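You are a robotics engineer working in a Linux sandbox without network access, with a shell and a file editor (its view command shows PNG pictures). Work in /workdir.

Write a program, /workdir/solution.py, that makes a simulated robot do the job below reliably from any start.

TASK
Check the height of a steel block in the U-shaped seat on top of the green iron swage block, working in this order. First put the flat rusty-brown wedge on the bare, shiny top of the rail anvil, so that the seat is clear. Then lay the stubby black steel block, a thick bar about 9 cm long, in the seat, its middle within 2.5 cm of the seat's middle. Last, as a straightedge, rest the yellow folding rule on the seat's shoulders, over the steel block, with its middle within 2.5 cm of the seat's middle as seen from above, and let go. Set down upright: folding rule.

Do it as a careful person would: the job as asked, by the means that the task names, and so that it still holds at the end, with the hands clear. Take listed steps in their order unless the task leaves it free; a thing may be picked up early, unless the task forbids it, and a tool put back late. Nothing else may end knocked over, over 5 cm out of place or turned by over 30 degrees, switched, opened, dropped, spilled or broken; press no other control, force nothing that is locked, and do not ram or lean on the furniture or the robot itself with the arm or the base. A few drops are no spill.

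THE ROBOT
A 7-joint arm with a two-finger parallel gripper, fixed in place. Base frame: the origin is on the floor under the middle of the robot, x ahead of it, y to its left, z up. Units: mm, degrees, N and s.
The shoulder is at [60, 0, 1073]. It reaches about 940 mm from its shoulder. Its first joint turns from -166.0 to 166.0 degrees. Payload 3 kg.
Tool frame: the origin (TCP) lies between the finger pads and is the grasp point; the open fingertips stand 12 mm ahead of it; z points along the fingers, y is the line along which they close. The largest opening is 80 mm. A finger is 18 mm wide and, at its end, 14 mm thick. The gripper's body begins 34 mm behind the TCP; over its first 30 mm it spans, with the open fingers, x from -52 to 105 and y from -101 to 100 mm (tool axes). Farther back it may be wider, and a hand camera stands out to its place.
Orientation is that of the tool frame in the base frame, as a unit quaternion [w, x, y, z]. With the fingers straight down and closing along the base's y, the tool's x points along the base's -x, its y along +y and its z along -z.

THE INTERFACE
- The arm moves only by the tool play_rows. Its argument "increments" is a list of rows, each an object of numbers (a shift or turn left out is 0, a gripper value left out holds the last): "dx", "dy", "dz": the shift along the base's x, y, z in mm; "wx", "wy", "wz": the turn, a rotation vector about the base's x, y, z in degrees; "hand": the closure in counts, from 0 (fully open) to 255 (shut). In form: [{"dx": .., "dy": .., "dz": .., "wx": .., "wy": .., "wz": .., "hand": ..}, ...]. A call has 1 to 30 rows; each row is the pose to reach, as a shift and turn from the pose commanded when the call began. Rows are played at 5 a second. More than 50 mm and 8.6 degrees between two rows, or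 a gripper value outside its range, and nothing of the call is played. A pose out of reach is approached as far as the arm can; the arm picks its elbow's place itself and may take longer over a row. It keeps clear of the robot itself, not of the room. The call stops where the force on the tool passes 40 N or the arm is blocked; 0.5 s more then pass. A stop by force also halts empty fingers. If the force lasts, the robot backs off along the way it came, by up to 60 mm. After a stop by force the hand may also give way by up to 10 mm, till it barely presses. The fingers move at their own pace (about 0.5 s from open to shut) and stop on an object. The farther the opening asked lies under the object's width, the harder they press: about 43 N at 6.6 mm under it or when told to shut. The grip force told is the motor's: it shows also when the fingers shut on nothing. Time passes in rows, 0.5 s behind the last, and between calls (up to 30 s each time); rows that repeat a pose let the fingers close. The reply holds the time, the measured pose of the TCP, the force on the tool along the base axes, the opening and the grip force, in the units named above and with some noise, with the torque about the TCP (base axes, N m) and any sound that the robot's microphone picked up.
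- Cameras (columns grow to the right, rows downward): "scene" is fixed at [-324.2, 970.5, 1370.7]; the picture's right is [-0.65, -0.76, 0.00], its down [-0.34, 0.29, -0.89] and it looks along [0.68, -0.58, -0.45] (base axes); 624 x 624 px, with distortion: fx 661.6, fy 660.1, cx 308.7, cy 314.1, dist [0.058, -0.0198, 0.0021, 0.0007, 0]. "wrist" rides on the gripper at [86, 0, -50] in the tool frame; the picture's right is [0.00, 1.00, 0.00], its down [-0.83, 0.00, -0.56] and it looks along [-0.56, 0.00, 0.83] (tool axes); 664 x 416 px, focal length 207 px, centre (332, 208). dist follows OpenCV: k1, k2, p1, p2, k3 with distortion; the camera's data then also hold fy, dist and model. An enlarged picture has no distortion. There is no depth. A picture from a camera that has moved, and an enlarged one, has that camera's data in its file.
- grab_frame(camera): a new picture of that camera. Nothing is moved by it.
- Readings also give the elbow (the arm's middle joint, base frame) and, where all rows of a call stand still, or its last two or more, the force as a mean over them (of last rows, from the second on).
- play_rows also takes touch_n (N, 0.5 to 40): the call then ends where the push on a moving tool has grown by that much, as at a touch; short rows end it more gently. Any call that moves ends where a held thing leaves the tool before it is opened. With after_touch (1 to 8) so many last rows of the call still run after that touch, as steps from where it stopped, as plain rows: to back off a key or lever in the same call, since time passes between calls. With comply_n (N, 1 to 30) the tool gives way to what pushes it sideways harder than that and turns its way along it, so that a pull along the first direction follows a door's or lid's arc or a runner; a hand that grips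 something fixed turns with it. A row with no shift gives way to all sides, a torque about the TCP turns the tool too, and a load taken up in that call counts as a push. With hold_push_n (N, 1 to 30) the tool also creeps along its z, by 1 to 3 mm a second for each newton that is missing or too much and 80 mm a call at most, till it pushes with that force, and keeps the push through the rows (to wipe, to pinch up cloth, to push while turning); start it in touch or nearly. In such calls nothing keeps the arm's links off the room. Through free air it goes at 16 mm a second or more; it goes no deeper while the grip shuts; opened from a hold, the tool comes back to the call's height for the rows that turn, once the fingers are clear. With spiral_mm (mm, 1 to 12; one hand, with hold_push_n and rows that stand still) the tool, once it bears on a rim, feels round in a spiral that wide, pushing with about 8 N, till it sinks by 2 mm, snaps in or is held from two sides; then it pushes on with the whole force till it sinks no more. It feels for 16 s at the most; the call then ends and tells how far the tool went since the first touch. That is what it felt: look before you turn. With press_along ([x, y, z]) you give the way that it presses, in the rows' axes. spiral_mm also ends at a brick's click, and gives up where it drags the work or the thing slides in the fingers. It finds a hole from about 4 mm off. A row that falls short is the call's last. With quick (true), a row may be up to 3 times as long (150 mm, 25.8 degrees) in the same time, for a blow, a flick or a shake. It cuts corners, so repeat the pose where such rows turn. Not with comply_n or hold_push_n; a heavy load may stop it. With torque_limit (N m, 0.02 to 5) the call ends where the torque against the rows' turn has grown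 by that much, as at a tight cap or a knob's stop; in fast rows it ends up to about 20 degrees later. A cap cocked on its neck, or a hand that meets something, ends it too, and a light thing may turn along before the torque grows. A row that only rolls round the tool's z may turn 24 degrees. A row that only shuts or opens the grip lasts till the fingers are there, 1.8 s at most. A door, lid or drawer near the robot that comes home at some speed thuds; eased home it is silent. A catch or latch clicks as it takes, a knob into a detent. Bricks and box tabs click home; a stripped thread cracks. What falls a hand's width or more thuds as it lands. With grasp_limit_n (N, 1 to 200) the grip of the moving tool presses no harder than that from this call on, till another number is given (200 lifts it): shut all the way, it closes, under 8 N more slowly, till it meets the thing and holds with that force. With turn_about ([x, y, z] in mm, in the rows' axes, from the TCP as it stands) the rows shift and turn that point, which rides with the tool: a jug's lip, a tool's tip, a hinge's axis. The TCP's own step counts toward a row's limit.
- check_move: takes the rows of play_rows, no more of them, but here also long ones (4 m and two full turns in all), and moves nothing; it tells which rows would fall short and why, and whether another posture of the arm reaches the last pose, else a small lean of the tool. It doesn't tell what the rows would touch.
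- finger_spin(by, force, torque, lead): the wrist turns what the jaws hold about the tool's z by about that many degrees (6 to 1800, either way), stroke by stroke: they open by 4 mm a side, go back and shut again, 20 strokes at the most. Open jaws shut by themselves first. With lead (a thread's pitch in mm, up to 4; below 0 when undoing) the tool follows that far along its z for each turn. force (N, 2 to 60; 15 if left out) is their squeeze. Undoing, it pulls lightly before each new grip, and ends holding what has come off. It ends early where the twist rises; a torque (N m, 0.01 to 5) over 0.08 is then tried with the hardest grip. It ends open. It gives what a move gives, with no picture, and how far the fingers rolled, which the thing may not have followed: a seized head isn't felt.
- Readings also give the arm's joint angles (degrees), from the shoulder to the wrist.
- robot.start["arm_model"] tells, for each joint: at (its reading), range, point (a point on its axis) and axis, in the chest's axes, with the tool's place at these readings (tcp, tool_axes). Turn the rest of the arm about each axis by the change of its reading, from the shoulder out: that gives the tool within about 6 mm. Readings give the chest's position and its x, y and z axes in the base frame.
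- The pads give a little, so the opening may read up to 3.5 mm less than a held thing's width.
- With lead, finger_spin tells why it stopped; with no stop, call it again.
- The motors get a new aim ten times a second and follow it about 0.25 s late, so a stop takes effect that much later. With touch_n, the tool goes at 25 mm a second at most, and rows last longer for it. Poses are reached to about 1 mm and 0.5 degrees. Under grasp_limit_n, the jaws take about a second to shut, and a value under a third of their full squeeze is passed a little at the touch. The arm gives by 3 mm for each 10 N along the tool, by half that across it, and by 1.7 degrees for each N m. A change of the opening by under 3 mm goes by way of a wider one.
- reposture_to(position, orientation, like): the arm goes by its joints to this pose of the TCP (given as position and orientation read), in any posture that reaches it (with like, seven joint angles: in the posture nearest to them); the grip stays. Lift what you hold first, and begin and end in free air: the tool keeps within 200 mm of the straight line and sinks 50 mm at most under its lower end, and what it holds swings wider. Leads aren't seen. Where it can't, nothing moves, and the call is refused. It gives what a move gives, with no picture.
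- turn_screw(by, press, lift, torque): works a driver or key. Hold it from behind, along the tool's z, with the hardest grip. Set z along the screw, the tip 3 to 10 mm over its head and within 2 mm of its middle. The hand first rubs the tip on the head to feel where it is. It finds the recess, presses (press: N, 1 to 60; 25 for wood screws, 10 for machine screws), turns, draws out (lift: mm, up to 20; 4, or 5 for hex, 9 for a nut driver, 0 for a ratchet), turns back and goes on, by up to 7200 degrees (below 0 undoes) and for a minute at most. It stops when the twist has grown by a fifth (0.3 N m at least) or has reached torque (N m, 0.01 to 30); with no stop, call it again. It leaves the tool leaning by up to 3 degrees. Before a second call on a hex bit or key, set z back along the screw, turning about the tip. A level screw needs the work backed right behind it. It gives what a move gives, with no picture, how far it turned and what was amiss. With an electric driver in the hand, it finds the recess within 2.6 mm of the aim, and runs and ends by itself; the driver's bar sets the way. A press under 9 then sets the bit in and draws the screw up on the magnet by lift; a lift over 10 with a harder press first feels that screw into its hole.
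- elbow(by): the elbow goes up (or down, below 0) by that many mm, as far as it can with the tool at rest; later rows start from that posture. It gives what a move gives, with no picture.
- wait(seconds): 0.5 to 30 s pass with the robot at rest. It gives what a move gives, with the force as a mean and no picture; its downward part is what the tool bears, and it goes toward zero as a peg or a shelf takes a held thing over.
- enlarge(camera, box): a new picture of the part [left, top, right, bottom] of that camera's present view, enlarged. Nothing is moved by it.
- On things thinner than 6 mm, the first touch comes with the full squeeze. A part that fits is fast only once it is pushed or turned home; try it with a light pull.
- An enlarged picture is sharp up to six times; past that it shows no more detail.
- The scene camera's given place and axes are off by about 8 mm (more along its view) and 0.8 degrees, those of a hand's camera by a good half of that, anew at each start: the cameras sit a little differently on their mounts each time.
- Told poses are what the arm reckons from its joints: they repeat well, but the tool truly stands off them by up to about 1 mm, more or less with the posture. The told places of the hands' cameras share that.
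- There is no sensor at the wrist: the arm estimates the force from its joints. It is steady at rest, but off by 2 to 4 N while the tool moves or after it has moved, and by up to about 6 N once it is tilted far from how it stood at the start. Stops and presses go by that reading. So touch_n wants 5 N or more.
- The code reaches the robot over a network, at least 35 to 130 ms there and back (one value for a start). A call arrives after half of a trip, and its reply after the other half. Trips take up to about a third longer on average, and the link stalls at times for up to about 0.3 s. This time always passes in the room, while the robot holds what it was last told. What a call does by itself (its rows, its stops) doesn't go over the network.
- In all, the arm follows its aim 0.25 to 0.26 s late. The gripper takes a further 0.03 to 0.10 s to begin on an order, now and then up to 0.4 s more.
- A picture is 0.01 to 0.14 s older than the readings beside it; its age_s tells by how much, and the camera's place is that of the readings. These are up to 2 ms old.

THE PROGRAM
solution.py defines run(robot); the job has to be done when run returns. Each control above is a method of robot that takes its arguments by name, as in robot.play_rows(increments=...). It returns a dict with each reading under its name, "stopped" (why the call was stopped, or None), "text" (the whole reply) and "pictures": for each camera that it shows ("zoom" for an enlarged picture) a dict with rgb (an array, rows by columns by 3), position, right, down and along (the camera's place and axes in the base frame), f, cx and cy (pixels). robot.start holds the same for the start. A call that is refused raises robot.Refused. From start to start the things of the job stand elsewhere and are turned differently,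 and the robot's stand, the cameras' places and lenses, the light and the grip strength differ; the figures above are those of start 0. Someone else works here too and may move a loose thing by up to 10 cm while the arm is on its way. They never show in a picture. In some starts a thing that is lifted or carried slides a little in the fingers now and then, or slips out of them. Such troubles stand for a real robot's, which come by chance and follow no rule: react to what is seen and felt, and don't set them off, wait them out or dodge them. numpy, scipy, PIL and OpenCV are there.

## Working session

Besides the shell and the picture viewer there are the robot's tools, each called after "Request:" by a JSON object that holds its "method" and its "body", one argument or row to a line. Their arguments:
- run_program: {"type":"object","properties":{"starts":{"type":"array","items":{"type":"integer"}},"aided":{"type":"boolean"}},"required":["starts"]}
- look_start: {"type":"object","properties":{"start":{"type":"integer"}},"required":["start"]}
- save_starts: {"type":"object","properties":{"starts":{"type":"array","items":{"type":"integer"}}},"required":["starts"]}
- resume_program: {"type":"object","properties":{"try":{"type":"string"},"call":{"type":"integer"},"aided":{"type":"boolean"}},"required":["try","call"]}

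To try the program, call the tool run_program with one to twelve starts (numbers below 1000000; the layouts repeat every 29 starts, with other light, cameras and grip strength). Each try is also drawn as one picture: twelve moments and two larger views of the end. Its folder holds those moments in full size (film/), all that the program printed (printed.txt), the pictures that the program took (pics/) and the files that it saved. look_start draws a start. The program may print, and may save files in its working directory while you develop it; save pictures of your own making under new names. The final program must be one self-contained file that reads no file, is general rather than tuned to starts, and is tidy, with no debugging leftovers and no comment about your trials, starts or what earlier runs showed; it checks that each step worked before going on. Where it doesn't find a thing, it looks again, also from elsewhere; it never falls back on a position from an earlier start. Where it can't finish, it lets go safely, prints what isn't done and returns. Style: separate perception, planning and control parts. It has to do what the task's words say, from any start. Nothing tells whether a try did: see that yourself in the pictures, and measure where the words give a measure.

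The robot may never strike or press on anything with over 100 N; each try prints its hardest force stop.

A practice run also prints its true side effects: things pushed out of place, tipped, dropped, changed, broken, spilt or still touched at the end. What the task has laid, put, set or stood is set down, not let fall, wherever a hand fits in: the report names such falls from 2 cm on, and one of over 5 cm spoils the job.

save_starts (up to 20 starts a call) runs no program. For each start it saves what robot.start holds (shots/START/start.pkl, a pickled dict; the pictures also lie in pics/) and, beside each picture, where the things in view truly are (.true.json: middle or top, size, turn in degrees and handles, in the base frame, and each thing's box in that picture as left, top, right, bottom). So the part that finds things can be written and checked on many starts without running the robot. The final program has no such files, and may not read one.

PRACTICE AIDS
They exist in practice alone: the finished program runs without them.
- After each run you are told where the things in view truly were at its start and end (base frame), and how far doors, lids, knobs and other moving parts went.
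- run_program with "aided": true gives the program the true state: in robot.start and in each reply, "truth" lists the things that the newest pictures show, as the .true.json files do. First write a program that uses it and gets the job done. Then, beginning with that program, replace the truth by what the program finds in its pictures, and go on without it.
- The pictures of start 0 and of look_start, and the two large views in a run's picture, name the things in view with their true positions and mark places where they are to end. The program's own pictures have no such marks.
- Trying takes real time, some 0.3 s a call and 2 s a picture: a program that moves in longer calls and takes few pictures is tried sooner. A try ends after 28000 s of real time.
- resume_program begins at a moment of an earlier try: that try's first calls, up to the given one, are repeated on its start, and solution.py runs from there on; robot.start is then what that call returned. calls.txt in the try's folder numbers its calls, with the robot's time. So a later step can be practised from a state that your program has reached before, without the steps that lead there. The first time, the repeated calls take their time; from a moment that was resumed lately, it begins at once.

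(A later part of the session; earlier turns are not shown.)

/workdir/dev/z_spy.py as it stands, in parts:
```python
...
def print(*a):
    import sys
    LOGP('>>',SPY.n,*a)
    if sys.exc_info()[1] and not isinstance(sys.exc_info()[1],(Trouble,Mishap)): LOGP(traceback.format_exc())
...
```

```bash
cd /workdir && ls dev && cat dev/build.sh && cat dev/p2*.py
```

```text
aided.py
armdev.py
build.sh
collect.py
collect2.py
data.py
dropsim.py
e.py
ed.py
ev.sh
kin.py
landings.pkl
lib.py
mc.py
mounts.pkl
p0_head.py
p1a_view.py
p1b_relief.py
p1c_block.py
p1d_thing.py
p2a_kin.py
p2b_plan.py
p2c_work.py
p3_control.py
p4_job.py
plan_lib.py
res_A-25.pkl
res_A0.pkl
res_bar.pkl
res_rule.pkl
short.py
t1.py
t10.py
t11.py
t12.py
t2.py
t3.py
t4.py
t5.py
t6.py
t7.py
t8.py
t9.py
test_find.py
z_drop.py
z_fall.py
z_plate.py
z_spy.py
z_top.py
#!/bin/sh
cd /workdir; cat dev/p0_head.py dev/p1*.py dev/p2*.py dev/p3*.py dev/p4*.py > final.py
cat final.py "$@" > solution.py; python3 -c "import solution" && wc -l final.py
# ------------------------------------------------------------------------------------------
# Planning
# ------------------------------------------------------------------------------------------

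class Kinematics:
    """The arm as a chain of joints, wrapped in balls. All methods work on many postures."""

    # Along the forearm back from the wrist, to its side, and radius.
    FOREARM = [(330, 0, 60), (270, 0, 60), (220, 0, 58), (180, 45, 48), (140, 75, 36),
               (100, 85, 34), (55, 88, 38), (0, 82, 52), (0, 30, 55), (0, -10, 52)]
    # In the tool's axes, and radius: wrist, gripper body and camera.
    HAND = ([(0, 0, -back, 50) for back in (235, 200, 165, 135)]
            + [(0, side, -68, 34) for side in (-70, -35, 0, 35, 70)]
            + [(84, 0, -60, 26), (-24, 0, -62, 28)])
    LEAST_BEND = 38

    def __init__(self, start):
        model = start["arm_model"]
        chest = Pose(np.array(start["chest position"]), np.array(start["chest axes"]).T)
        self.rest = np.array(model["at"])
        self.limits = np.array(model["range"])
        self.points = chest.to_outer(model["point"])
        self.axes = unit(np.array(model["axis"]) @ chest.axes.T)
        tool_axes = Rotation.from_matrix(np.array(model["tool_axes"]).T).as_matrix()
        self.tool = chest @ Pose(np.array(model["tcp"]), tool_axes)
        self.shoulder = self.points[1]

    def chain(self, joints):
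        """Each joint's point and axis, and the tool's position and axes."""
        rotation = np.tile(np.eye(3), (len(joints), 1, 1))
        shift = np.zeros((len(joints), 3))
        points, axes = [], []
        for point, axis, angle in zip(self.points, self.axes, (joints - self.rest).T):
            points.append(rotation @ point + shift)
            axes.append(rotation @ axis)
            rotation = rotation @ turn(angle[:, None] * axis)
            shift = points[-1] - rotation @ point
        return (np.stack(points, 1), np.stack(axes, 1),
                rotation @ self.tool.position + shift, rotation @ self.tool.axes)

    def solve(self, joints, positions, tool_axes, steps=20, keep_swivel=False):
        """Postures near the given ones that reach the poses, and whether they do."""
        joints = np.array(joints, float)
        for _ in range(steps):
            points, axes, tcp, tool = self.chain(joints)
            twist = Rotation.from_matrix(tool_axes @ tool.transpose(0, 2, 1)).as_rotvec()
            error = np.hstack([(positions - tcp) / 300, twist])
            jacobian = np.concatenate([np.cross(axes, tcp[:, None] - points) / 300, axes], 2)
            if keep_swivel:
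                jacobian[:, 2] = 0
            normal = jacobian.transpose(0, 2, 1) @ jacobian + 1e-3 * np.eye(6)
            change = (jacobian @ np.linalg.solve(normal, error[..., None]))[..., 0]
            change /= np.maximum(1, np.abs(change).max(1, keepdims=True) / 0.4)
            joints += np.degrees(change)
            joints[:, 3] = np.maximum(joints[:, 3], self.LEAST_BEND)
        return joints, np.abs(error).max(1) < 0.004

    def reach(self, poses, swivels):
        """For each pose one posture for each swivel of the upper arm, and whether it is valid."""
        positions = np.repeat([pose.position for pose in poses], len(swivels), 0)
        tool_axes = np.repeat([pose.axes for pose in poses], len(swivels), 0)
        swivel = np.tile(swivels, len(poses))
        azimuth = bearing(positions - self.shoulder)
        guess = np.tile([0.0, 30, 0, 80, 0, 70, 0], (len(swivel), 1))
        guess[:, 0] = azimuth - 0.6 * swivel
        guess[:, 2] = swivel
        guess[:, 6] = azimuth - bearing(-tool_axes[:, :, 0])
        joints, reached = self.solve(guess, positions, tool_axes, keep_swivel=True)
        middle = self.limits[6].mean()
        joints[:, 6] = (joints[:, 6] - middle + 180) % 360 - 180 + middle
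        return joints, reached & (self.spare_angle(joints) > 6)

    def spare_angle(self, joints):
        return np.minimum(joints - self.limits[:, 0], self.limits[:, 1] - joints).min(1)

    def clearance(self, joints, obstacles):
        """The least distance of arm and hand, without the fingers, from the obstacles."""
        points, axes, tcp, tool = self.chain(joints)
        balls = [(points[:, 3] + side * axes[:, 3], 62) for side in (-45, 0, 45)]
        balls += [(points[:, 5] - back * axes[:, 4] + side * axes[:, 5], radius)
                  for back, side, radius in self.FOREARM]
        balls += [(tcp + tool @ np.array(ball[:3], float), ball[3]) for ball in self.HAND]
        centres = np.stack([centre for centre, _ in balls], 1)
        radii = np.array([radius for _, radius in balls])
        gaps = [(obstacle.distance(centres) - radii).min(1) for obstacle in obstacles]
        return np.min(gaps + [np.full(len(joints), 1000.0)], 0)


def straight(start, end, pace):
    """Poses along a straight line, at most a pace and 7 degrees apart."""
    step = start.step_to(end)
    count = int(max(np.linalg.norm(step[:3]) / pace, np.linalg.norm(step[3:]) / 7)) + 1
    return [start.stepped(step * (index + 1) / count) for index in range(count)]


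def partway(place, pose, share):
    """A pose level with another and turned alike, a share of the way to it from over a place."""
    return pose.shifted((1 - share) * (place - pose.position) * [1, 1, 0])


def by_cost(way):
    return way[0]


def least_distance(obstacles, points):
    return min((obstacle.distance(points).min() for obstacle in obstacles), default=np.inf)


class Planner:
    """Chooses poses and postures. The hand travels at a height that clears the workplace."""

    SWIVELS = np.arange(-60, 61, 15.0)
    LIFT = 20

    def __init__(self, start, mount):
        self.kinematics = Kinematics(start)
        self.mount = mount
        self.travel_height = start["position"][2]
        self.workplace, self.solids, self.clutter = None, [], []

    def work_at(self, workplace):
        self.workplace = workplace
        self.solids = [*workplace.solids(), workplace.stock_rest()]

    def strain(self, postures):
        """What speaks against postures: little room, a stretched arm, a joint near its end."""
        room = self.kinematics.clearance(postures, self.solids + self.clutter)
        return (np.abs(postures[:, 2]) / 60 + np.maximum(0, 60 - room) / 15
                + np.maximum(0, 52 - postures[:, 3]) / 10
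                + np.maximum(0, 25 - self.kinematics.spare_angle(postures)) / 10
                + np.where(room > 3, 0, np.inf))

    def ranked(self, poses, costs, joints):
        """Cost, index and posture of each way to reach one of the poses, the best first."""
        if not poses:
            return []
        postures, valid = self.kinematics.reach(poses, self.SWIVELS)
        totals = (np.repeat(costs, len(self.SWIVELS)) + self.strain(postures)
                  + np.abs(postures - joints).max(1) / 300)
        return [(totals[way], way // len(self.SWIVELS), postures[way])
                for way in np.argsort(totals) if valid[way] and np.isfinite(totals[way])]

    def track(self, joints, path):
        """The postures that the arm takes along a path, or None where it can't follow."""
        postures = [joints]
        for pose in path:
            posture, reached = self.kinematics.solve(postures[-1][None], pose.position,
                                                     pose.axes, steps=4)
            if not reached[0] or self.kinematics.spare_angle(posture)[0] < 3:
                return None
            postures.append(posture[0])
        return np.array(postures)

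    def gate(self, pose, posture, height):
        """The pose and posture at a height from which to come down to a pose, or None."""
        if pose.position[2] > height - 5:
            return pose, posture
        inward = unit((self.kinematics.shoulder - pose.position) * [1, 1, 0])
        for pull in (0, 25, 50, 75, 100, 150, 200):
            gate = pose.at_height(height).shifted(inward * pull)
            postures = self.track(posture, straight(pose, gate, 50))
            if postures is not None and postures[-1, 3] > min(46, posture[3] - 1):
                return gate, postures[-1]
        return None

    def viewpoints(self, target, height, joints, leans=(0, 12, 24, 34), unlike=(), across=None):
        """Poses at a height with the target in plain view, and their postures.

        They may be asked to be turned unlike other poses, or to look across from a side."""
        poses, costs = [], []
        slants = (0, 10, 20, 30) if across is None else (35, 45)
        for yaw, lean, slant in product(range(0, 360, 20), leans, slants):
            if 18 <= lean + slant <= 45:
                axes = downward_axes(heading(yaw)) @ turn(Y * lean)
                camera = axes @ self.mount.position
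                distance = height + camera[2] - target[2]
                eye = target + distance * (UP + heading(yaw) * np.tan(np.radians(slant)))
                poses.append(Pose(eye - camera, axes))
                turns = [np.linalg.norm(pose.step_to(poses[-1])[3:]) for pose in unlike]
                sight = target + np.outer((150, 200, 250), (eye - target) / distance)
                costs.append(slant / 8 + abs(34 - lean - slant) / 25
                             + sum(max(0, 100 - angle) / 15 for angle in turns)
                             + max(0, 150 - least_distance(self.clutter, sight)) / 25
                             - (0 if across is None else 20 * abs(heading(yaw) @ across)))
        return [(poses[index], posture) for _, index, posture in self.ranked(poses, costs, joints)]

    def lookouts(self, azimuth, joints):
        """A pose at the travel height that overlooks one side of the robot, in its postures."""
        place = self.kinematics.shoulder * [1, 1, 0] + heading(azimuth) * 430
        pose = Pose(place + UP * self.travel_height, downward_axes(-heading(azimuth)) @ turn(Y * 8))
        return [(pose, posture) for _, _, posture in self.ranked([pose], [0], joints)]

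    def stations(self, first):
        """Places on one level to search from, within reach, the nearest to the first one first."""
        places = [first + 320 * np.array([x, y, 0]) for x, y in product(range(-2, 3), repeat=2)]
        near = [place for place in places
                if 250 < np.linalg.norm((place - self.kinematics.shoulder)[:2]) < 950]
        return sorted(near, key=lambda place: np.linalg.norm(place - first))[:8]

    def halfway(self, joints, posture):
        """A pose and posture between two postures, not under the travel height."""
        middle = (joints + posture)[None] / 2
        position, axes = (part[0] for part in self.kinematics.chain(middle)[2:])
        position[2] = max(position[2], self.travel_height)
        return Pose(position, axes), self.kinematics.solve(middle, position, axes)[0][0]

    def finger_room(self, grip, tool):
        return least_distance(self.solids, tool.to_outer(grip.finger_points()))

    def placings(self, grip, start, goals, joints):
        """Cost, tool pose and posture of the ways to hold a thing at a goal, the best first."""
        tools, costs = [], []
        for cost, goal in goals:
            tool = goal @ grip.held.inverse()
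            room = self.finger_room(grip, tool)
            if room > 1:
                tools.append(tool)
                costs.append(cost + max(0, 4 - room) / 2
                             + np.linalg.norm(start.step_to(tool)[3:]) / 60)
        return [(cost, tools[index], posture)
                for cost, index, posture in self.ranked(tools, costs, joints)]

    def pickings(self, thing, pose, goals, joints, failed):
        """Grip and posture of the ways to take a thing so that it can be laid, the best first."""
        options = []
        for choices in grips(thing, pose):
            for cost, grip in choices:
                tool = grip.tool(pose)
                if self.finger_room(grip, tool) > 0.5:
                    cost += sum(3 for other in failed if np.abs(tool.step_to(other)).max() < 12)
                    options.append((cost, grip, tool))
                    break
        ways = {}
        for cost, index, posture in self.ranked([tool for _, _, tool in options],
                                                [cost for cost, _, _ in options], joints):
            if index not in ways and len(ways) < 20:
                _, grip, tool = options[index]
                placings = self.placings(grip, tool, goals, posture)
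                if placings:
                    ways[index] = cost + placings[0][0], cost, grip, posture
        routed = []
        for rank, (_, cost, grip, posture) in enumerate(sorted(ways.values(), key=by_cost)):
            way = rank < 5 and self.carrying(grip, grip.tool(pose), posture, goals)
            routed.append((cost + (way[0] if way else 100), grip, posture))
        return [way[1:] for way in sorted(routed, key=by_cost)]

    def way_out(self, thing, pose):
        """The shift along itself that draws a thing away from what is tall and may overhang it."""
        def cost(shift):
            room = least_distance(self.clutter, pose.shifted(shift).to_outer(thing.points))
            return max(0, 40 - room) + np.linalg.norm(shift) / 10

        return min(np.outer(np.arange(-120, 121, 10), unit(pose.axes[:, 0] * [1, 1, 0])), key=cost)

    def routes(self, grip, start, tool, posture):
        """The corners of ways from a start to over a tool pose, those with the least fall first.

        From the bench a thing is carried low to the side of the block and lifted only there.
        On its way down from the block it keeps to the bench's side, away from the open floor."""
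        workplace = self.workplace
        hang = start.position[2] - grip.thing.lowest(start @ grip.held)
        side = workplace.beside_rail() + UP * (hang + 65)
        end = tool.shifted(UP * 35)
        heights = (end.position[2], workplace.top + hang + 22, workplace.top + hang + 65)
        for height in sorted({max(height, start.position[2]) for height in heights}):
            gate = self.gate(tool, posture, height)
            if not gate:
                continue
            leads = [[start.at_height(side[2]), Pose(side + UP * slope, axes),
                      partway(side, gate[0], share)]
                     for slope in (0, 60, 120) if start.position[2] < side[2] < height - slope
                     for axes in (tool.axes, start.axes) for share in (0, 0.25)]
            top = start.at_height(height)
            for lead in [*leads, [top, Pose(top.position, tool.axes)], [top]]:
                for share in (0.3, 0.45, 0.6, 0.75) if height > end.position[2] + 50 else ():
                    corner = partway(lead[-1].position, gate[0], share)
                    yield [*lead, corner.shifted(28 * workplace.toward_bench()), end]
                yield [*lead, gate[0]]

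    def carrying(self, grip, start, joints, goals):
        """Cost and path of the best free way to over a goal, with the laying pose, or None."""
        start = start.shifted(UP * self.LIFT)
        joints = self.kinematics.solve([joints], start.position, start.axes)[0][0]
        ways, tried = [], []
        for cost, tool, posture in self.placings(grip, start, goals, joints):
            if any(tool is other for other in tried) or len(ways) == 3 or len(tried) == 12:
                continue
            tried.append(tool)
            for corners in self.routes(grip, start, tool, posture):
                lift = straight(start, corners[0], 40)
                path = [pose for leg in zip(corners, corners[1:]) for pose in straight(*leg, 40)]
                swept = np.array([pose.to_outer(grip.load_points()) for pose in path])
                if least_distance(self.solids + self.clutter, swept) < 12:
                    continue
                postures = self.track(joints, lift + path + straight(path[-1], tool, 40))
                if postures is not None and self.has_room(postures[len(lift):]):
                    cost += self.strain(postures).max() + self.risk(grip, lift + path)
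                    ways.append((cost, lift + path, tool))
                    break
        return min((way for way in ways if np.isfinite(way[0])), key=by_cost, default=None)

    def risk(self, grip, path):
        """What speaks against a path: how long it keeps the held thing how far above ground."""
        places = [pose.to_outer(grip.held.position) for pose in path]
        return sum((place - self.workplace.ground_under(place))[2] for place in places) / 1000

    def has_room(self, postures):
        """Whether the arm keeps well clear of everything, or as clear as it is at the ends."""
        room = self.kinematics.clearance(postures, self.solids + self.clutter)
        return room.min() > min(25, room[0] - 2, room[-1] - 2)


class Clutter:
    """Tall things on the bench, as columns under the surface points that were seen of them."""

    def __init__(self, points, bench):
        crowd = cKDTree(points).query_ball_point(points, 15, return_length=True)
        tops = np.unique((points[crowd >= 20] / 10).round(), axis=0) * 10
        columns = [(x, y, z) for x, y, top in tops for z in np.arange(top, bench, -20)]
        self.tree = cKDTree(np.reshape(columns, (-1, 3)))

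    def distance(self, points):
        return self.tree.query(points, distance_upper_bound=160)[0]


class Workplace:
    """The block, the rail anvil under it and the bench: where things may lie and belong."""

    RAIL_MIDDLE, SHOULDERS_MIDDLE = 68, -3

    def __init__(self, block):
        self.block = block
        self.seat = block.pose.position
        self.top = self.seat[2] + Block.SHOULDERS
        self.anvil = None
        self.bench = None
        self.bench_side = None

    def solids(self):
        """The block, the rail, the plate under it and the bench."""
        rail = self.block.pose @ Pose(np.array([self.RAIL_MIDDLE, 0, Block.SOLE]), level_axes(Y))
        base = rail.at_height(self.bench)
        return [self.block, Rail(rail), Box(base, (276, 560, 18)),
                Box(base.shifted(-UP * 50), (4000, 4000, 100))]

    def stock_rest(self):
        """The room in line with the seat, off the bench, that holds the rest for long stock."""
        middle = np.array([0, -240 * self.bench_side, -435])
        return Box(self.block.pose @ Pose(middle, np.eye(3)), (140, 120, 1000))

    def toward_bench(self):
        return self.block.pose.axes[:, 1] * self.bench_side

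    def beside_rail(self):
        """A place on the bench next to the block, clear of the plate and of the bench's edge."""
        return self.block.pose.to_outer([30, 230 * self.bench_side, self.bench - self.seat[2]])

    def levels(self):
        """The heights of the surfaces that a thing may lie on."""
        on_block = self.seat[2] + np.array([Block.SOLE, Block.FEET, 0, Block.SHOULDERS])
        return [self.bench, *on_block]

    def settled(self, thing, pose):
        """The pose set exactly on the bench, if it lies there."""
        gap = thing.lowest(pose) - self.bench
        return pose.shifted(-UP * gap) if gap < 5 else pose

    def ground_under(self, point):
        """Where something that falls from a point would land."""
        way = point - np.arange(0, 600, 5.0)[:, None] * UP
        return way[np.argmax(np.min([solid.distance(way) for solid in self.solids()], axis=0) < 10)]

    def clutter(self, points):
        apart = np.min([solid.distance(points) for solid in self.solids()], axis=0)
        return Clutter(points[apart > 48], self.bench)

    def goal(self, thing):
        """Where a thing is to lie."""
        half = thing.size[2] / 2
        if thing is WEDGE:
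            return Pose(self.anvil + UP * half, self.block.pose.axes)
        if thing is BAR:
            return self.block.pose @ Pose(UP * half, level_axes(Y))
        middle = np.array([self.SHOULDERS_MIDDLE, 0, Block.SHOULDERS + half])
        return self.block.pose @ Pose(middle, np.eye(3))

    def goals(self, thing, pose):
        """Cost and pose of the ways to lay a thing: either way round, shifted along itself.

        A rule on its head can be turned over only on the block, so it is first brought there."""
        shifts = {WEDGE: (0,), BAR: (-13, -10, 10, 13), RULE: (0, -7, 7, -12, 12)}[thing]
        lifts = (0, 4, 8, 12) if thing is WEDGE else (0,)
        over = thing is RULE and pose.axes[2, 2] < -0.7 and pose.position[2] < self.top
        goal = self.goal(thing) @ Pose(np.zeros(3), turn(X * 180 * over))
        return [(abs(shift) / 6 + lift / 40, goal @ Pose(X * shift + UP * lift, turn(UP * yaw)))
                for shift, lift, yaw in product(shifts, lifts, (0, 180))]

    def is_in_place(self, thing, pose):
        goal = self.goal(thing)
        along, aside, above = np.abs(goal.to_inner(pose.position))
        aligned = abs(pose.axes[:, 0] @ goal.axes[:, 0]) > 0.94 and above < 8
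        if thing is WEDGE:
            return aligned and along < 35 and aside < 15 and abs(pose.axes[2, 2]) > 0.94
        return aligned and np.hypot(along, aside) < 19 and (thing is BAR or pose.axes[2, 2] > 0.94)


@dataclass
class Grip:
    """A way to hold a thing: how it lies in the tool's axes before and after the fingers shut.

    To reach far or into a corner the hand may come askew; the thing then turns to the pads."""
    thing: Thing
    lying: Pose
    held: Pose
    width: float
    opening: float

    def tool(self, pose):
        """The tool's pose for taking the thing where it lies."""
        return pose @ self.lying.inverse()

    def squeeze(self):
        """A force that is ample for the weight and its lever; more would fling a slipping thing."""
        return self.thing.weight * (10 + float(np.linalg.norm(self.held.position[:2])) / 2.5)

    def finger_points(self):
        """Points on the fingers, shut and open, in the tool's axes."""
        spans = np.linspace(self.width / 2, self.opening / 2 + 14, 4)
        return np.array([*product((-9, 0, 9), np.r_[-spans, spans], (12, 0, -12, -24))])

    def load_points(self):
        """Points on the fingers and on the held thing, in the tool's axes."""
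        return np.vstack([self.finger_points(), self.held.to_outer(self.thing.points)])


LEANS = (0, -10, 10, 20, 30, 45, 60)


def grip_ranges(thing, on_edge):
    """Where to take a thing: offsets along it with their costs, rises and plays of the fingers."""
    if thing is WEDGE:
        return {0: 0, 3: 0.05, 6: 0.1, 28: 4, 38: 4}, (3, 4.5, 6, 7.5, 9, 10.5), (14, 8)
    if thing is BAR:
        return {30: 0}, (1, 3, 5.5, 8), (22, 12)
    if on_edge:
        return {0: 0, 25: 0.7, 50: 1.4, 75: 4, 95: 6}, (3, 8), (26, 14)
    return {56: 0, 90: 4}, (5, 7, 9), (18, 12)


def grips(thing, pose):
    """The ways to take a thing: for each its depths and openings with their costs, best first.

    It is taken from above, but a rule that stands on its head on the block from the side."""
    faces = [pose.axes @ turn(X * angle) for angle in (0, 90, 180, 270)]
    frames = [max(faces, key=lambda axes: axes[2, 2])]
    if thing is RULE and pose.axes[2, 2] < -0.7:
        frames += faces[1::2]
    skews = [(roll, 0) for roll in (0, -5, 5, -10, 10, -20, 20)]
    if thing is WEDGE:
        skews += [(0, twist) for twist in (-20, 20, -40, 40, -55, 55)]
    for frame in frames:
        on_edge = abs(frame[:, 1] @ pose.axes[:, 1]) > 0.5
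        width = thing.size[1 if on_edge else 2]
        offsets, rises, plays = grip_ranges(thing, on_edge)
        for way, offset, lean, (roll, twist) in product(
                (1, -1), {*offsets, *(-each for each in offsets)}, LEANS, skews):
            if twist and offset:
                continue
            pivot = Pose(pose.position - frame[:, 0] * way * offset, frame)
            askew = pivot @ Pose(np.zeros(3), turn([roll, 0, twist]))
            axes = np.diag([way, -way, -1]) @ turn(Y * lean)
            corner = heading(abs(lean)) @ (12, 9, 0) - 12
            span = (width + 18 * heading(abs(twist))[1]) / heading(twist)[0]
            cost = (offsets[abs(offset)] + (offset < 0) / 5 + abs(lean) / 15 + abs(roll) / 4
                    + abs(twist) / 12)
            choices = []
            for rise, play in product(rises, plays):
                tool = Pose(UP * (rise + corner), axes)
                lying, held = ((place @ tool).inverse() @ pose for place in (askew, pivot))
                choices.append((cost + (rise - rises[0]) / 3 + (plays[0] - play) / 10,
                                Grip(thing, lying, held, width, span + play)))
            yield sorted(choices, key=by_cost)
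```

```bash
cd /workdir && cat dev/p4_job.py && cat dev/z_spy.py
```

```text
# ------------------------------------------------------------------------------------------
# The job
# ------------------------------------------------------------------------------------------

@dataclass
class Step:
    """One of the job's steps, with what is known of its thing."""
    thing: Thing
    text: str
    hint: np.ndarray = None
    pose: Pose = None
    missed: list = field(default_factory=list)
    fallen: bool = False
    done: bool = False


class Job:
    ATTEMPTS = 30
    CONVINCING = {WEDGE: 0.44, BAR: 0.44, RULE: 0.3}

    def __init__(self, robot):
        self.robot = robot
        self.hand = Hand(robot)
        self.planner = self.hand.planner
        self.workplace = None
        self.steps = [Step(WEDGE, "put the wedge on the rail anvil"),
                      Step(BAR, "lay the steel block in the seat"),
                      Step(RULE, "rest the folding rule upright on the seat's shoulders")]

    def left(self):
        return [step for step in self.steps if not step.done]

    def run(self):
        self.explore()
        for _ in range(self.ATTEMPTS):
            step = self.left()[0]
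            try:
                if step.fallen:
                    self.look_after_fall(step)
                else:
                    self.attempt(step)
            except Mishap as mishap:
                print(f"The {step.thing.name}: {mishap}.")
                if isinstance(mishap, Slip):
                    step.fallen, step.hint = True, self.workplace.ground_under(mishap.place)
            if not self.left():
                self.review(self.steps[:1])
            if not self.left():
                return
        raise Trouble("too many attempts went wrong")

    def explore(self):
        """Finds the block, the rail's bare top, the bench and where to look for the things."""
        hand, shoulder = self.hand, self.planner.kinematics.shoulder
        height, width = self.robot.start["pictures"]["scene"]["rgb"].shape[:2]
        reply = self.robot.enlarge(camera="scene", box=[0, 0, width, height])
        scene = View.of(reply["pictures"]["zoom"])
        views = [scene.balanced(colour_cast([scene]))]
        for azimuths in ((-50, 5, 60), (100, 30, -25, -95)):
            self.planner.travel_height = self.robot.start["position"][2]
            more = hand.overlook(azimuths)
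            if len(views) == 1 and more:
                hand.camera.cast = colour_cast(more)
                more = [view.balanced(hand.camera.cast) for view in more]
            views += more
            for place in coloured_places(views, greenness, shoulder, 55)[:2]:
                if self.measure_workplace(place):
                    wedge, bar, rule = self.steps
                    wedge.hint = self.workplace.goal(RULE).position
                    bar.hint = self.workplace.beside_rail()
                    yellow = coloured_places(views, yellowness, shoulder, 60)
                    rule.hint = np.r_[yellow[0][:2], bar.hint[2]] if yellow else bar.hint
                    return
        raise Trouble("the swage block on its rail wasn't found")

    def measure_workplace(self, place):
        """Measures block, rail and bench near a place; tells whether they are all there."""
        place = place + UP * 40
        self.planner.travel_height = max(place[2] + 270, 1150)
        views = self.hand.calibrate(place)
        block = views and find_block(views[:4], place)
        block = block and aligned_on_holes(block, views)
        if not block:
            return False
        workplace = Workplace(block)
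        self.planner.travel_height = workplace.top + 145
        rail = block.pose.to_outer([215, 0, Block.SOLE])
        close, wide = self.hand.survey(rail, [120, 330])
        if not close:
            return False
        points = surface_points(wide, rail, 900, 3, rail[2] + np.arange(-300, 0, 3.0))
        workplace.anvil = bare_rail_middle(close, block)
        workplace.bench = bench_height(points, rail[2] - 40)
        if workplace.anvil is None or workplace.bench is None:
            return False
        on_bench = points[np.abs(points[:, 2] - workplace.bench) < 4]
        workplace.bench_side = np.sign(np.median(block.pose.to_inner(on_bench)[:, 1]))
        self.workplace = workplace
        self.planner.work_at(workplace)
        return True

    def inspect(self, thing, place, guesses=()):
        """The thing's pose if a close look shows it near a place, else None."""
        workplace, radius = self.workplace, thing.size[0] / 2 + 60
        on_bench = place[2] < workplace.bench + 80
        views, *wide = self.hand.survey(place, [radius, 330] if on_bench else [radius])
        if not views:
            return None
        if on_bench:
            heights = np.arange(workplace.bench - 30, workplace.top + 60, 3.0)
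            clutter = workplace.clutter(surface_points(wide[0], place, 700, 3, heights))
            self.planner.clutter = [clutter, *self.planner.clutter[:2]]
        levels = [level for level in workplace.levels() if abs(level - place[2]) < 80]
        poses = [*guesses, *likely_poses(views, thing, place, 100, levels)]
        pose, score = locate(views, thing, poses, workplace.bench)
        if score < self.CONVINCING[thing]:
            return None
        if not guesses and np.linalg.norm((pose.position - place)[:2]) > 60:
            closer = self.inspect(thing, pose.position, [pose])
            if closer:
                return closer
        pose = workplace.settled(thing, pose)
        if thing is RULE and abs(pose.axes[2, 2]) < 0.7:
            views = self.hand.survey(pose.position, [125], across=pose.axes[:, 2])[0] or views
        return scale_outward(views, pose) if thing is RULE else pose

    def search(self, thing, station):
        """The thing's pose if it lies in the wide view round a station, else None."""
        views, = self.hand.survey(station, [300])
        guesses = views and likely_poses(views, thing, station, 300, self.workplace.levels(), 10)
        for _ in range(2):
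            guess, score = locate(views, thing, guesses, self.workplace.bench)
            if score < 0.62 * self.CONVINCING[thing]:
                break
            pose = self.inspect(thing, guess.position, [guess])
            if pose:
                return pose
            guesses = [other for other in guesses
                       if np.linalg.norm(other.position - guess.position) > 40]
        return None

    def looks(self, thing, hint, guesses):
        """What is found at a place, round it, on the block, on the rail and farther off."""
        workplace = self.workplace
        stations = self.planner.stations(np.r_[hint[:2], workplace.bench])
        yield self.inspect(thing, hint, guesses)
        yield self.search(thing, stations[0])
        yield self.inspect(thing, workplace.goal(RULE).position)
        yield self.inspect(thing, workplace.anvil)
        for station in stations[1:]:
            yield self.search(thing, station)

    def find(self, step, guesses=()):
        """Finds a step's thing and notes where it lies."""
        pose = next(filter(None, self.looks(step.thing, step.hint, guesses)), None)
        if not pose:
            raise Trouble(f"the {step.thing.name} wasn't found")
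        step.pose, step.hint = pose, pose.position
        return pose

    def review(self, steps):
        """Takes up again those finished steps whose things no longer lie in their places."""
        for step in steps:
            if step.done:
                views, = self.hand.survey(step.hint, [step.thing.size[0] / 2 + 60])
                step.done = bool(confirm(views, step.thing, step.pose))
                if not step.done:
                    step.done = self.workplace.is_in_place(step.thing, self.find(step))

    def look_after_fall(self, step):
        """Finds a fallen thing and looks whether it has disturbed those that it doesn't cover."""
        self.hand.arm.set_opening(Arm.FULL_OPENING / 2)
        covers_seat = self.find(step).position[2] > self.workplace.seat[2]
        self.review(self.steps[:1] if covers_seat else self.steps)
        step.fallen = False

    def attempt(self, step):
        """Brings a thing to its place and looks whether it lies there."""
        thing, hand, workplace = step.thing, self.hand, self.workplace
        before, pose = step.pose, self.find(step)
        unmoved = before and np.linalg.norm(pose.position - before.position) < 5
        goals = workplace.goals(thing, pose)
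        pickings = self.planner.pickings(thing, pose, goals, hand.arm.joints, step.missed)
        grip, hover = hand.approach(pose, pickings)
        if not hand.feel_to(hover):
            step.missed.append(grip.tool(pose))
            raise Mishap("something is in the hand's way")
        seen = confirm([hand.camera.look(pose.position, thing.size[0])], thing, pose)
        if not seen and not unmoved:
            raise Mishap("it no longer lies where it was seen")
        tool = grip.tool(seen or pose)
        if not hand.take(grip, tool):
            step.missed.append(tool)
            raise Mishap("the fingers didn't get hold of it")
        try:
            hand.set_down(hand.carry(goals))
        finally:
            if hand.grip:
                step.missed.append(tool)
                hand.put_back(pose)
        goal = workplace.goal(thing)
        step.hint = goal.position
        step.done = workplace.is_in_place(thing, self.find(step, [goal]))
        if not step.done:
            raise Mishap("it doesn't lie in its place")


def run(robot):
    job = Job(robot)
    try:
        job.run()
    except Exception as trouble:
        print(f"Stopped: {trouble}.")
        with suppress(Mishap, robot.Refused):
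            job.hand.rise()
    left = "; ".join(step.text for step in job.left())
    print(f"Not done: {left}." if left else "Done.")


# ---- dev overlay
import pickle, builtins, time, traceback
def LOGP(*a): builtins.print(*a,file=open("log.txt","a"))
np.set_printoptions(suppress=True,precision=1,linewidth=200)
NAME={'wedge':'rusty wedge','steel block':'stubby steel bar','folding rule':'folding rule'}
class Spy:
    def __init__(s,r): s.r=r; s.start=r.start; s.Refused=r.Refused; s.T={}; s.LOG=[]; s.tag=''; s.upd(r.start); s.n=0; s.t=0
    def upd(s,o):
        t=o.get('truth',[]); t=t['things'] if isinstance(t,dict) else t
        s.T.update({x['name']:x for x in t})
    def __getattr__(s,n):
        def f(**k):
            try: o=getattr(s.r,n)(**k)
            except s.Refused as e: LOGP('  REFUSED',n,str(e)[:150],k.get('position'),np.round(k.get('like',[]))); raise
            s.upd(o); s.n+=1; s.t=o.get('time_s',s.t)
            if n=='enlarge':
                P=dict(o['pictures']['zoom']); P['rgb']=cv2.imencode('.png',P['rgb'])[1]; a=s.job.hand.arm; c=s.job.hand.camera
                s.LOG.append(dict(tag=s.tag,n=s.n,pic=P,tool=(a.pose.position,a.pose.axes),truth=dict(s.T),width=a.opening,err=(c.error.position,c.error.axes),cast=c.cast))
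            else:
                heard=[l for l in o['text'].split('\n') if 'heard' in l]
                if o.get('stopped') or heard: LOGP('  stop',s.n,s.tag,str(o['stopped']).replace('the force on the tool','F')[11:60],local(np.array(o['position'])),*heard)
            return o
        return f
def perr(thing,pose):
    t=SPY.T.get(NAME[thing.name])
    if not t or pose is None: return ''
    F=Pose(np.array(t['centre']),level_axes(heading(t['yaw'])))
    return 'err',np.r_[F.to_inner(pose.position),(bearing(pose.axes[:,0])-t['yaw']+90)%180-90,np.degrees(np.arcsin(pose.axes[2,:2]))],'tilt',t['tilt']
def local(p): 
    w=SPY.job.workplace; return w.block.pose.to_inner(p).round() if w else p
def wrap(owner,name,after=None,tag=None):
    f=globals()[name] if owner is None else getattr(owner,name)
    def g(*a,**k):
        old=SPY.tag
        if tag: SPY.tag=tag(*a)
        n=SPY.n
        try: r=f(*a,**k)
        finally: SPY.tag=old
        if after: LOGP(n,SPY.n,int(SPY.t),name,*after(r,*a))
        return r
    if owner is None: globals()[name]=g
    else: setattr(owner,name,g)
wrap(None,'locate',lambda r,v,t,*g:(t.name,'%.2f'%r[1],*((local(r[0].position),*perr(t,r[0])) if r[0] else ())))
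wrap(None,'confirm',lambda r,v,t,p:(t.name,len(v),'%.2f'%agreement(v,t,r or p,0.6),*(perr(t,r) if r else ('NO',*perr(t,p)))))
wrap(None,'scale_outward',lambda r,v,p:(r.axes[:,2].round(1),[round(1000*print_contrast(w,p if p.to_inner(w.eye.position)[2]>0 else p@Pose(np.zeros(3),turn(X*180)))) for w in v]))
wrap(Job,'measure_workplace',lambda r,j,p:(r,)+((j.workplace.seat,round(j.workplace.bench,1),local(j.workplace.anvil),j.hand.camera.error.position) if r else ()),lambda *a:'workplace')
wrap(Job,'inspect',None,lambda j,t,*a:'inspect:'+t.name)
wrap(Job,'search',None,lambda j,t,*a:'find:'+t.name)
wrap(Job,'review',None,lambda *a:'review')
wrap(Job,'attempt',None,lambda j,s:'pick:'+s.thing.name)
wrap(Hand,'overlook',None,lambda *a:'sweep')
wrap(Hand,'take',lambda r,h,g,t:(r,g.thing.name,'held',(h.grip or g).held.position,'lean',int(np.degrees(np.arccos(min(1,-h.arm.pose.axes[2,2])))),'open',g.opening,'w',h.arm.opening,h.arm.squeeze,'q',h.arm.joints.round().astype(int),'room',h.planner.kinematics.clearance(h.arm.joints[None],h.planner.solids[:3]+h.planner.solids[4:]+h.planner.clutter).round()))
def slide(h):
    t=SPY.T.get(NAME[h.grip.thing.name]); P=h.arm.pose@h.grip.held
    return 'slide',(np.array(t['centre'])-P.position)@P.axes,'tilt',t['tilt']
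wrap(Hand,'carry',lambda r,h,*a:(local(r.position),'q',h.arm.joints.round().astype(int),*slide(h)),lambda *a:'carry')
wrap(Hand,'set_down',None,lambda *a:'set')
_carrying=Planner.carrying
def _cy(*a):
    import sys
    r=_carrying(*a)
    if sys._getframe(1).f_code.co_name=='carry': LOGP('  route',len(r[1]) if r else 'SWING')
    return r
Planner.carrying=_cy
_ji=Job.__init__
def _init(s,r): _ji(s,r); SPY.job=s
Job.__init__=_init
_run=run
def print(*a):
    import sys
    LOGP('>>',SPY.n,*a)
    if sys.exc_info()[1] and not isinstance(sys.exc_info()[1],(Trouble,Mishap)): LOGP(traceback.format_exc())
def run(robot):
    global SPY
    SPY=Spy(robot)
    try: _run(SPY)
    except Exception: LOGP(traceback.format_exc())
    pickle.dump(SPY.LOG,open('log.pkl','wb'))
    w=SPY.job.workplace
    if w: LOGP('END',*[x for k in NAME.values() if k in SPY.T for x in (k[:6],local(np.array(SPY.T[k]['centre'])),round((SPY.T[k]['yaw']-bearing(w.block.pose.axes[:,0]))%180),SPY.T[k]['tilt'])])
```

```bash
cd /workdir && cat > solution.py <<'E'
def run(robot):
    print(robot.start["text"])
    print(robot.start["arm_model"]["range"] if "arm_model" in robot.start else "")
E
```

```text
(no output)
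```

Request:
{"method": "resume_program", "body": {
  "try": "029_start1029",
  "call": 68
}}

```text
start 1029: the program ran to its end; ended at 97 s after 0 calls; force stops 0; side effects: rusty wedge is still touched; picture: runs/030_start1029/film.png
truly, at the start (base frame, mm): rusty wedge middle [585.0, 195.0, 1019.0], turned 90.0 degrees; anvil face top [736.0, 354.0, 845.0], turned 47.0 degrees; stubby steel bar middle [770.0, 46.0, 718.0], turned 90.0 degrees; swage groove top [585.0, 194.0, 985.0], turned 47.0 degrees; folding rule middle [770.0, -300.0, 722.0], turned 90.0 degrees; swage block middle [570.0, 179.0, 931.0], turned 47.0 degrees
truly, at the end (base frame, mm): rusty wedge middle [733.0, 353.0, 896.0], turned 47.0 degrees; anvil face top [736.0, 354.0, 845.0], turned 47.0 degrees; stubby steel bar middle [770.0, 46.0, 718.0], turned 90.0 degrees; folding rule middle [770.0, -300.0, 722.0], turned 90.0 degrees; swage block middle [570.0, 179.0, 931.0], turned 47.0 degrees; chain link middle [711.0, 182.0, 724.0], turned to 0.0 degrees (shut 0.0, open 80.0); chain link middle [688.0, 163.0, 724.0], turned to -3.7 degrees (shut 0.0, open 80.0); chain link middle [667.0, 144.0, 724.0], turned to -0.8 degrees (shut 0.0, open 80.0); chain link middle [645.0, 124.0, 724.0], turned to 2.0 degrees (shut 0.0, open 80.0); round hot punch middle [953.0, 210.0, 713.0], turned 91.0 degrees; wide-jaw tong half middle [1013.0, 290.0, 718.0], turned 90.0 degrees; flat steel blank middle [928.0, 670.0, 709.0], turned -89.0 degrees; flat steel blank middle [965.0, 670.0, 709.0], turned -90.0 degrees; thin steel strip middle [1005.0, 644.0, 707.0], turned -90.0 degrees; hand fuller middle [910.0, -15.0, 716.0], turned 93.0 degrees
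truly, parts that move: chain link turns from 0 (shut) to 80 (open) degrees: 0 at the start, 0 to 0 on the way, 0 at the end; chain link turns from 0 (shut) to 80 (open) degrees: -3.7 at the start, -3.7 to -3.7 on the way, -3.7 at the end; chain link turns from 0 (shut) to 80 (open) degrees: 2 at the start, 2 to 2 on the way, 2 at the end; chain link turns from 0 (shut) to 80 (open) degrees: -6.9 at the start, -6.9 to -6.9 on the way, -6.9 at the end; chain link turns from 0 (shut) to 80 (open) degrees: 5.3 at the start, 5.3 to 5.3 on the way, 5.3 at the end; chain link turns from 0 (shut) to 80 (open) degrees: -1 at the start, -1 to -1 on the way, -1 at the end; chain link turns from 0 (shut) to 80 (open) degrees: 2 at the start, 2 to 2 on the way, 2 at the end; chain link turns from 0 (shut) to 80 (open) degrees: -5 at the start, -5 to -5 on the way, -5 at the end
time_s: 96.7
position: [733.2, 351.7, 903.5]
orientation: [-0.081, -0.399, 0.913, -0.032]
force: [0.0, -1.2, -1.2]
mean force: [0.85, -0.07, -0.48]
moment: [0.3, 0.05, 0.12]
grip_width: 16.8
grip_force: 8.4
joint angles: [27.2, 60.6, 2.4, 46.6, -5.1, 82.4, -17.5]
elbow: [338.9, 148.0, 1156.2]
joints allow a turn about the tool's z of: [140.0, -200.0]
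chest position: [-0.1, -0.1, 1073.1]
chest axes: [[1.0, 0.0, 0.0], [0.0, 1.0, 0.0], [0.0, 0.0, 1.0]]
[[-164.0, 164.0], [-99.0, 99.0], [-164.0, 164.0], [6.0, 174.0], [-164.0, 164.0], [-33.0, 179.0], [-209.0, 119.0]]
```

```bash
cd /workdir && dev/build.sh && cmp solution.py bak/solution_v3.py && echo restored
```

```text
1625 final.py
restored
```

```bash
cd /workdir && ls runs/029_start1029/film && python3 -c "
from PIL import Image
import glob
fs=sorted(glob.glob('runs/029_start1029/film/*.png'))
ims=[Image.open(f) for f in fs[4:9]]
print(ims[0].size)
W,H=ims[0].size
out=Image.new('RGB',(5*300,420))
for i,im in enumerate(ims):
    out.paste(im.crop((int(W*0.5),int(H*0.3),W,H)).resize((300,420)),(i*300,0))
out.save('v1029.png')
"
```

```text
00_0s.png
01_16s.png
02_32s.png
03_52s.png
04_74s.png
05_97s.png
06_129s.png
07_158s.png
08_200s.png
09_237s.png
10_292s.png
11_339s.png
(640, 400)
```

View /workdir/v1029.png

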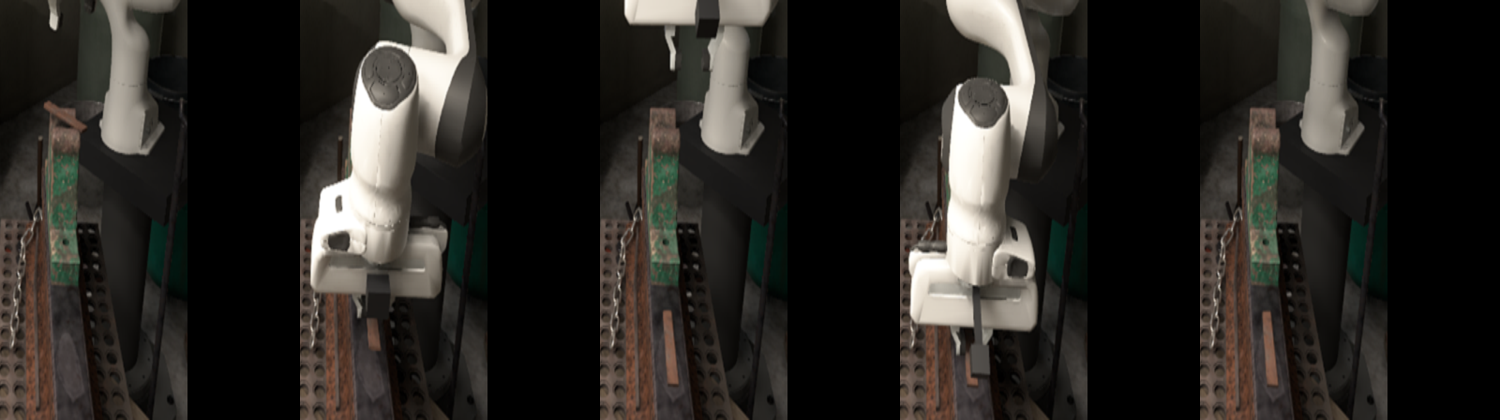

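```bash
cd /workdir && cat > solution.py <<'E'
def run(robot):
    print(robot.start["text"])
E
```

```text
(no output)
```

Request:
{"method": "resume_program", "body": {
  "try": "029_start1029",
  "call": 71
}}

```text
start 1029: the program ran to its end; ended at 105 s after 0 calls; force stops 0; side effects: none; picture: runs/031_start1029/film.png
truly, at the start (base frame, mm): rusty wedge middle [585.0, 195.0, 1019.0], turned 90.0 degrees; anvil face top [736.0, 354.0, 845.0], turned 47.0 degrees; stubby steel bar middle [770.0, 46.0, 718.0], turned 90.0 degrees; swage groove top [585.0, 194.0, 985.0], turned 47.0 degrees; folding rule middle [770.0, -300.0, 722.0], turned 90.0 degrees; swage block middle [570.0, 179.0, 931.0], turned 47.0 degrees
truly, at the end (base frame, mm): rusty wedge middle [733.0, 353.0, 849.0], turned 47.0 degrees; anvil face top [736.0, 354.0, 845.0], turned 47.0 degrees; stubby steel bar middle [770.0, 46.0, 718.0], turned 90.0 degrees; folding rule middle [770.0, -300.0, 722.0], turned 90.0 degrees; swage block middle [570.0, 179.0, 931.0], turned 47.0 degrees; chain link middle [711.0, 182.0, 724.0], turned to 0.0 degrees (shut 0.0, open 80.0); chain link middle [688.0, 163.0, 724.0], turned to -3.7 degrees (shut 0.0, open 80.0); chain link middle [667.0, 144.0, 724.0], turned to -0.8 degrees (shut 0.0, open 80.0); chain link middle [645.0, 124.0, 724.0], turned to 2.0 degrees (shut 0.0, open 80.0); round hot punch middle [953.0, 210.0, 713.0], turned 91.0 degrees; chain link middle [623.0, 106.0, 725.0], turned to -5.0 degrees (shut 0.0, open 80.0); wide-jaw tong half middle [1013.0, 290.0, 718.0], turned 90.0 degrees; flat steel blank middle [928.0, 670.0, 709.0], turned -89.0 degrees; flat steel blank middle [965.0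, 670.0, 709.0], turned -90.0 degrees; thin steel strip middle [1005.0, 644.0, 707.0], turned -90.0 degrees
truly, parts that move: chain link turns from 0 (shut) to 80 (open) degrees: 0 at the start, 0 to 0 on the way, 0 at the end; chain link turns from 0 (shut) to 80 (open) degrees: -3.7 at the start, -3.7 to -3.7 on the way, -3.7 at the end; chain link turns from 0 (shut) to 80 (open) degrees: -0.8 at the start, -0.8 to -0.8 on the way, -0.8 at the end; chain link turns from 0 (shut) to 80 (open) degrees: 2 at the start, 2 to 2 on the way, 2 at the end; chain link turns from 0 (shut) to 80 (open) degrees: -5 at the start, -5 to -5 on the way, -5 at the end; chain link turns from 0 (shut) to 80 (open) degrees: 2.5 at the start, 2.5 to 2.5 on the way, 2.5 at the end; chain link turns from 0 (shut) to 80 (open) degrees: 1.7 at the start, 1.7 to 1.7 on the way, 1.7 at the end; chain link turns from 0 (shut) to 80 (open) degrees: -1 at the start, -1 to -1 on the way, -1 at the end
time_s: 104.4
position: [739.2, 359.4, 927.1]
orientation: [-0.079, -0.398, 0.913, -0.034]
force: [-0.2, 0.1, 0.5]
mean force: [-0.26, -0.37, 0.6]
moment: [-0.05, 0.08, -0.03]
grip_width: 32.0
grip_force: 0.1
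joint angles: [28.2, 70.7, 2.1, 24.8, -5.0, 94.0, -18.0]
elbow: [344.9, 156.0, 1100.2]
joints allow a turn about the tool's z of: [0.0, 0.0]
chest position: [-0.1, -0.1, 1073.1]
chest axes: [[1.0, 0.0, 0.0], [0.0, 1.0, 0.0], [0.0, 0.0, 1.0]]
```

Request:
{"method": "resume_program", "body": {
  "try": "029_start1029",
  "call": 72
}}

```text
start 1029: the program ran to its end; ended at 105 s after 0 calls; force stops 0; side effects: none; picture: runs/032_start1029/film.png
truly, at the start (base frame, mm): rusty wedge middle [585.0, 195.0, 1019.0], turned 90.0 degrees; anvil face top [736.0, 354.0, 845.0], turned 47.0 degrees; stubby steel bar middle [770.0, 46.0, 718.0], turned 90.0 degrees; swage groove top [585.0, 194.0, 985.0], turned 47.0 degrees; folding rule middle [770.0, -300.0, 722.0], turned 90.0 degrees; swage block middle [570.0, 179.0, 931.0], turned 47.0 degrees
truly, at the end (base frame, mm): rusty wedge middle [733.0, 353.0, 849.0], turned 47.0 degrees; anvil face top [736.0, 354.0, 845.0], turned 47.0 degrees; stubby steel bar middle [770.0, 46.0, 718.0], turned 90.0 degrees; folding rule middle [770.0, -300.0, 722.0], turned 90.0 degrees; swage block middle [570.0, 179.0, 931.0], turned 47.0 degrees; chain link middle [711.0, 182.0, 724.0], turned to 0.0 degrees (shut 0.0, open 80.0); chain link middle [688.0, 163.0, 724.0], turned to -3.7 degrees (shut 0.0, open 80.0); chain link middle [667.0, 144.0, 724.0], turned to -0.8 degrees (shut 0.0, open 80.0); chain link middle [645.0, 124.0, 724.0], turned to 2.0 degrees (shut 0.0, open 80.0); round hot punch middle [953.0, 210.0, 713.0], turned 91.0 degrees; chain link middle [623.0, 106.0, 725.0], turned to -5.0 degrees (shut 0.0, open 80.0); wide-jaw tong half middle [1013.0, 290.0, 718.0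], turned 90.0 degrees; flat steel blank middle [928.0, 670.0, 709.0], turned -89.0 degrees; flat steel blank middle [965.0, 670.0, 709.0], turned -90.0 degrees; thin steel strip middle [1005.0, 644.0, 707.0], turned -90.0 degrees
truly, parts that move: chain link turns from 0 (shut) to 80 (open) degrees: 0 at the start, 0 to 0 on the way, 0 at the end; chain link turns from 0 (shut) to 80 (open) degrees: -3.7 at the start, -3.7 to -3.7 on the way, -3.7 at the end; chain link turns from 0 (shut) to 80 (open) degrees: -0.8 at the start, -0.8 to -0.8 on the way, -0.8 at the end; chain link turns from 0 (shut) to 80 (open) degrees: 2 at the start, 2 to 2 on the way, 2 at the end; chain link turns from 0 (shut) to 80 (open) degrees: -5 at the start, -5 to -5 on the way, -5 at the end; chain link turns from 0 (shut) to 80 (open) degrees: 2.5 at the start, 2.5 to 2.5 on the way, 2.5 at the end; chain link turns from 0 (shut) to 80 (open) degrees: 1.7 at the start, 1.7 to 1.7 on the way, 1.7 at the end; chain link turns from 0 (shut) to 80 (open) degrees: -1 at the start, -1 to -1 on the way, -1 at the end
time_s: 105.3
position: [739.3, 359.4, 927.2]
orientation: [-0.079, -0.398, 0.913, -0.034]
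force: [0.4, -0.2, 0.3]
moment: [0.0, 0.12, 0.03]
grip_width: 32.0
grip_force: 0.0
joint angles: [28.2, 70.7, 2.1, 24.8, -5.0, 94.0, -18.0]
elbow: [345.0, 156.1, 1099.9]
out of reach, approached as far as the arm can: row 1 (row 1: the arm is stretched; short by 34.0 mm and 0.0 degrees)
joints allow a turn about the tool's z of: [140.0, -190.0]
chest position: [-0.1, -0.1, 1073.1]
chest axes: [[1.0, 0.0, 0.0], [0.0, 1.0, 0.0], [0.0, 0.0, 1.0]]
```

Request:
{"method": "resume_program", "body": {
  "try": "029_start1029",
  "call": 73
}}

```text
start 1029: the program ran to its end; ended at 107 s after 0 calls; force stops 0; side effects: none; picture: runs/033_start1029/film.png
truly, at the start (base frame, mm): rusty wedge middle [585.0, 195.0, 1019.0], turned 90.0 degrees; anvil face top [736.0, 354.0, 845.0], turned 47.0 degrees; stubby steel bar middle [770.0, 46.0, 718.0], turned 90.0 degrees; swage groove top [585.0, 194.0, 985.0], turned 47.0 degrees; folding rule middle [770.0, -300.0, 722.0], turned 90.0 degrees; swage block middle [570.0, 179.0, 931.0], turned 47.0 degrees
truly, at the end (base frame, mm): rusty wedge middle [733.0, 353.0, 849.0], turned 47.0 degrees; anvil face top [736.0, 354.0, 845.0], turned 47.0 degrees; stubby steel bar middle [770.0, 46.0, 718.0], turned 90.0 degrees; folding rule middle [770.0, -300.0, 722.0], turned 90.0 degrees; swage block middle [570.0, 179.0, 931.0], turned 47.0 degrees; chain link middle [711.0, 182.0, 724.0], turned to 0.0 degrees (shut 0.0, open 80.0); chain link middle [688.0, 163.0, 724.0], turned to -3.7 degrees (shut 0.0, open 80.0); chain link middle [667.0, 144.0, 724.0], turned to -0.8 degrees (shut 0.0, open 80.0); chain link middle [645.0, 124.0, 724.0], turned to 2.0 degrees (shut 0.0, open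 80.0); round hot punch middle [953.0, 210.0, 713.0], turned 91.0 degrees; chain link middle [623.0, 106.0, 725.0], turned to -5.0 degrees (shut 0.0, open 80.0); wide-jaw tong half middle [1013.0, 290.0, 718.0], turned 90.0 degrees; chain link middle [597.0, 87.0, 728.0], turned to 2.5 degrees (shut 0.0, open 80.0); flat steel blank middle [928.0, 670.0, 709.0], turned -89.0 degrees
truly, parts that move: chain link turns from 0 (shut) to 80 (open) degrees: 0 at the start, 0 to 0 on the way, 0 at the end; chain link turns from 0 (shut) to 80 (open) degrees: -3.7 at the start, -3.7 to -3.7 on the way, -3.7 at the end; chain link turns from 0 (shut) to 80 (open) degrees: -0.8 at the start, -0.8 to -0.8 on the way, -0.8 at the end; chain link turns from 0 (shut) to 80 (open) degrees: 2 at the start, 2 to 2 on the way, 2 at the end; chain link turns from 0 (shut) to 80 (open) degrees: -5 at the start, -5 to -5 on the way, -5 at the end; chain link turns from 0 (shut) to 80 (open) degrees: 2.5 at the start, 2.5 to 2.5 on the way, 2.5 at the end; chain link turns from 0 (shut) to 80 (open) degrees: 1.7 at the start, 1.7 to 1.7 on the way, 1.7 at the end; chain link turns from 0 (shut) to 80 (open) degrees: -1 at the start, -1 to -1 on the way, -1 at the end
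time_s: 106.6
position: [737.5, 358.6, 950.8]
orientation: [-0.077, -0.398, 0.914, -0.033]
force: [1.0, -0.2, 2.0]
moment: [0.18, -0.13, -0.07]
grip_width: 32.0
grip_force: 0.0
joint angles: [28.3, 69.7, 1.7, 23.2, -4.5, 96.3, -18.2]
elbow: [345.0, 156.1, 1105.9]
out of reach, approached as far as the arm can: row 1 (row 1: the arm is stretched; short by 12.0 mm and 0.0 degrees)
joints allow a turn about the tool's z of: [140.0, -190.0]
chest position: [-0.1, -0.1, 1073.1]
chest axes: [[1.0, 0.0, 0.0], [0.0, 1.0, 0.0], [0.0, 0.0, 1.0]]
```

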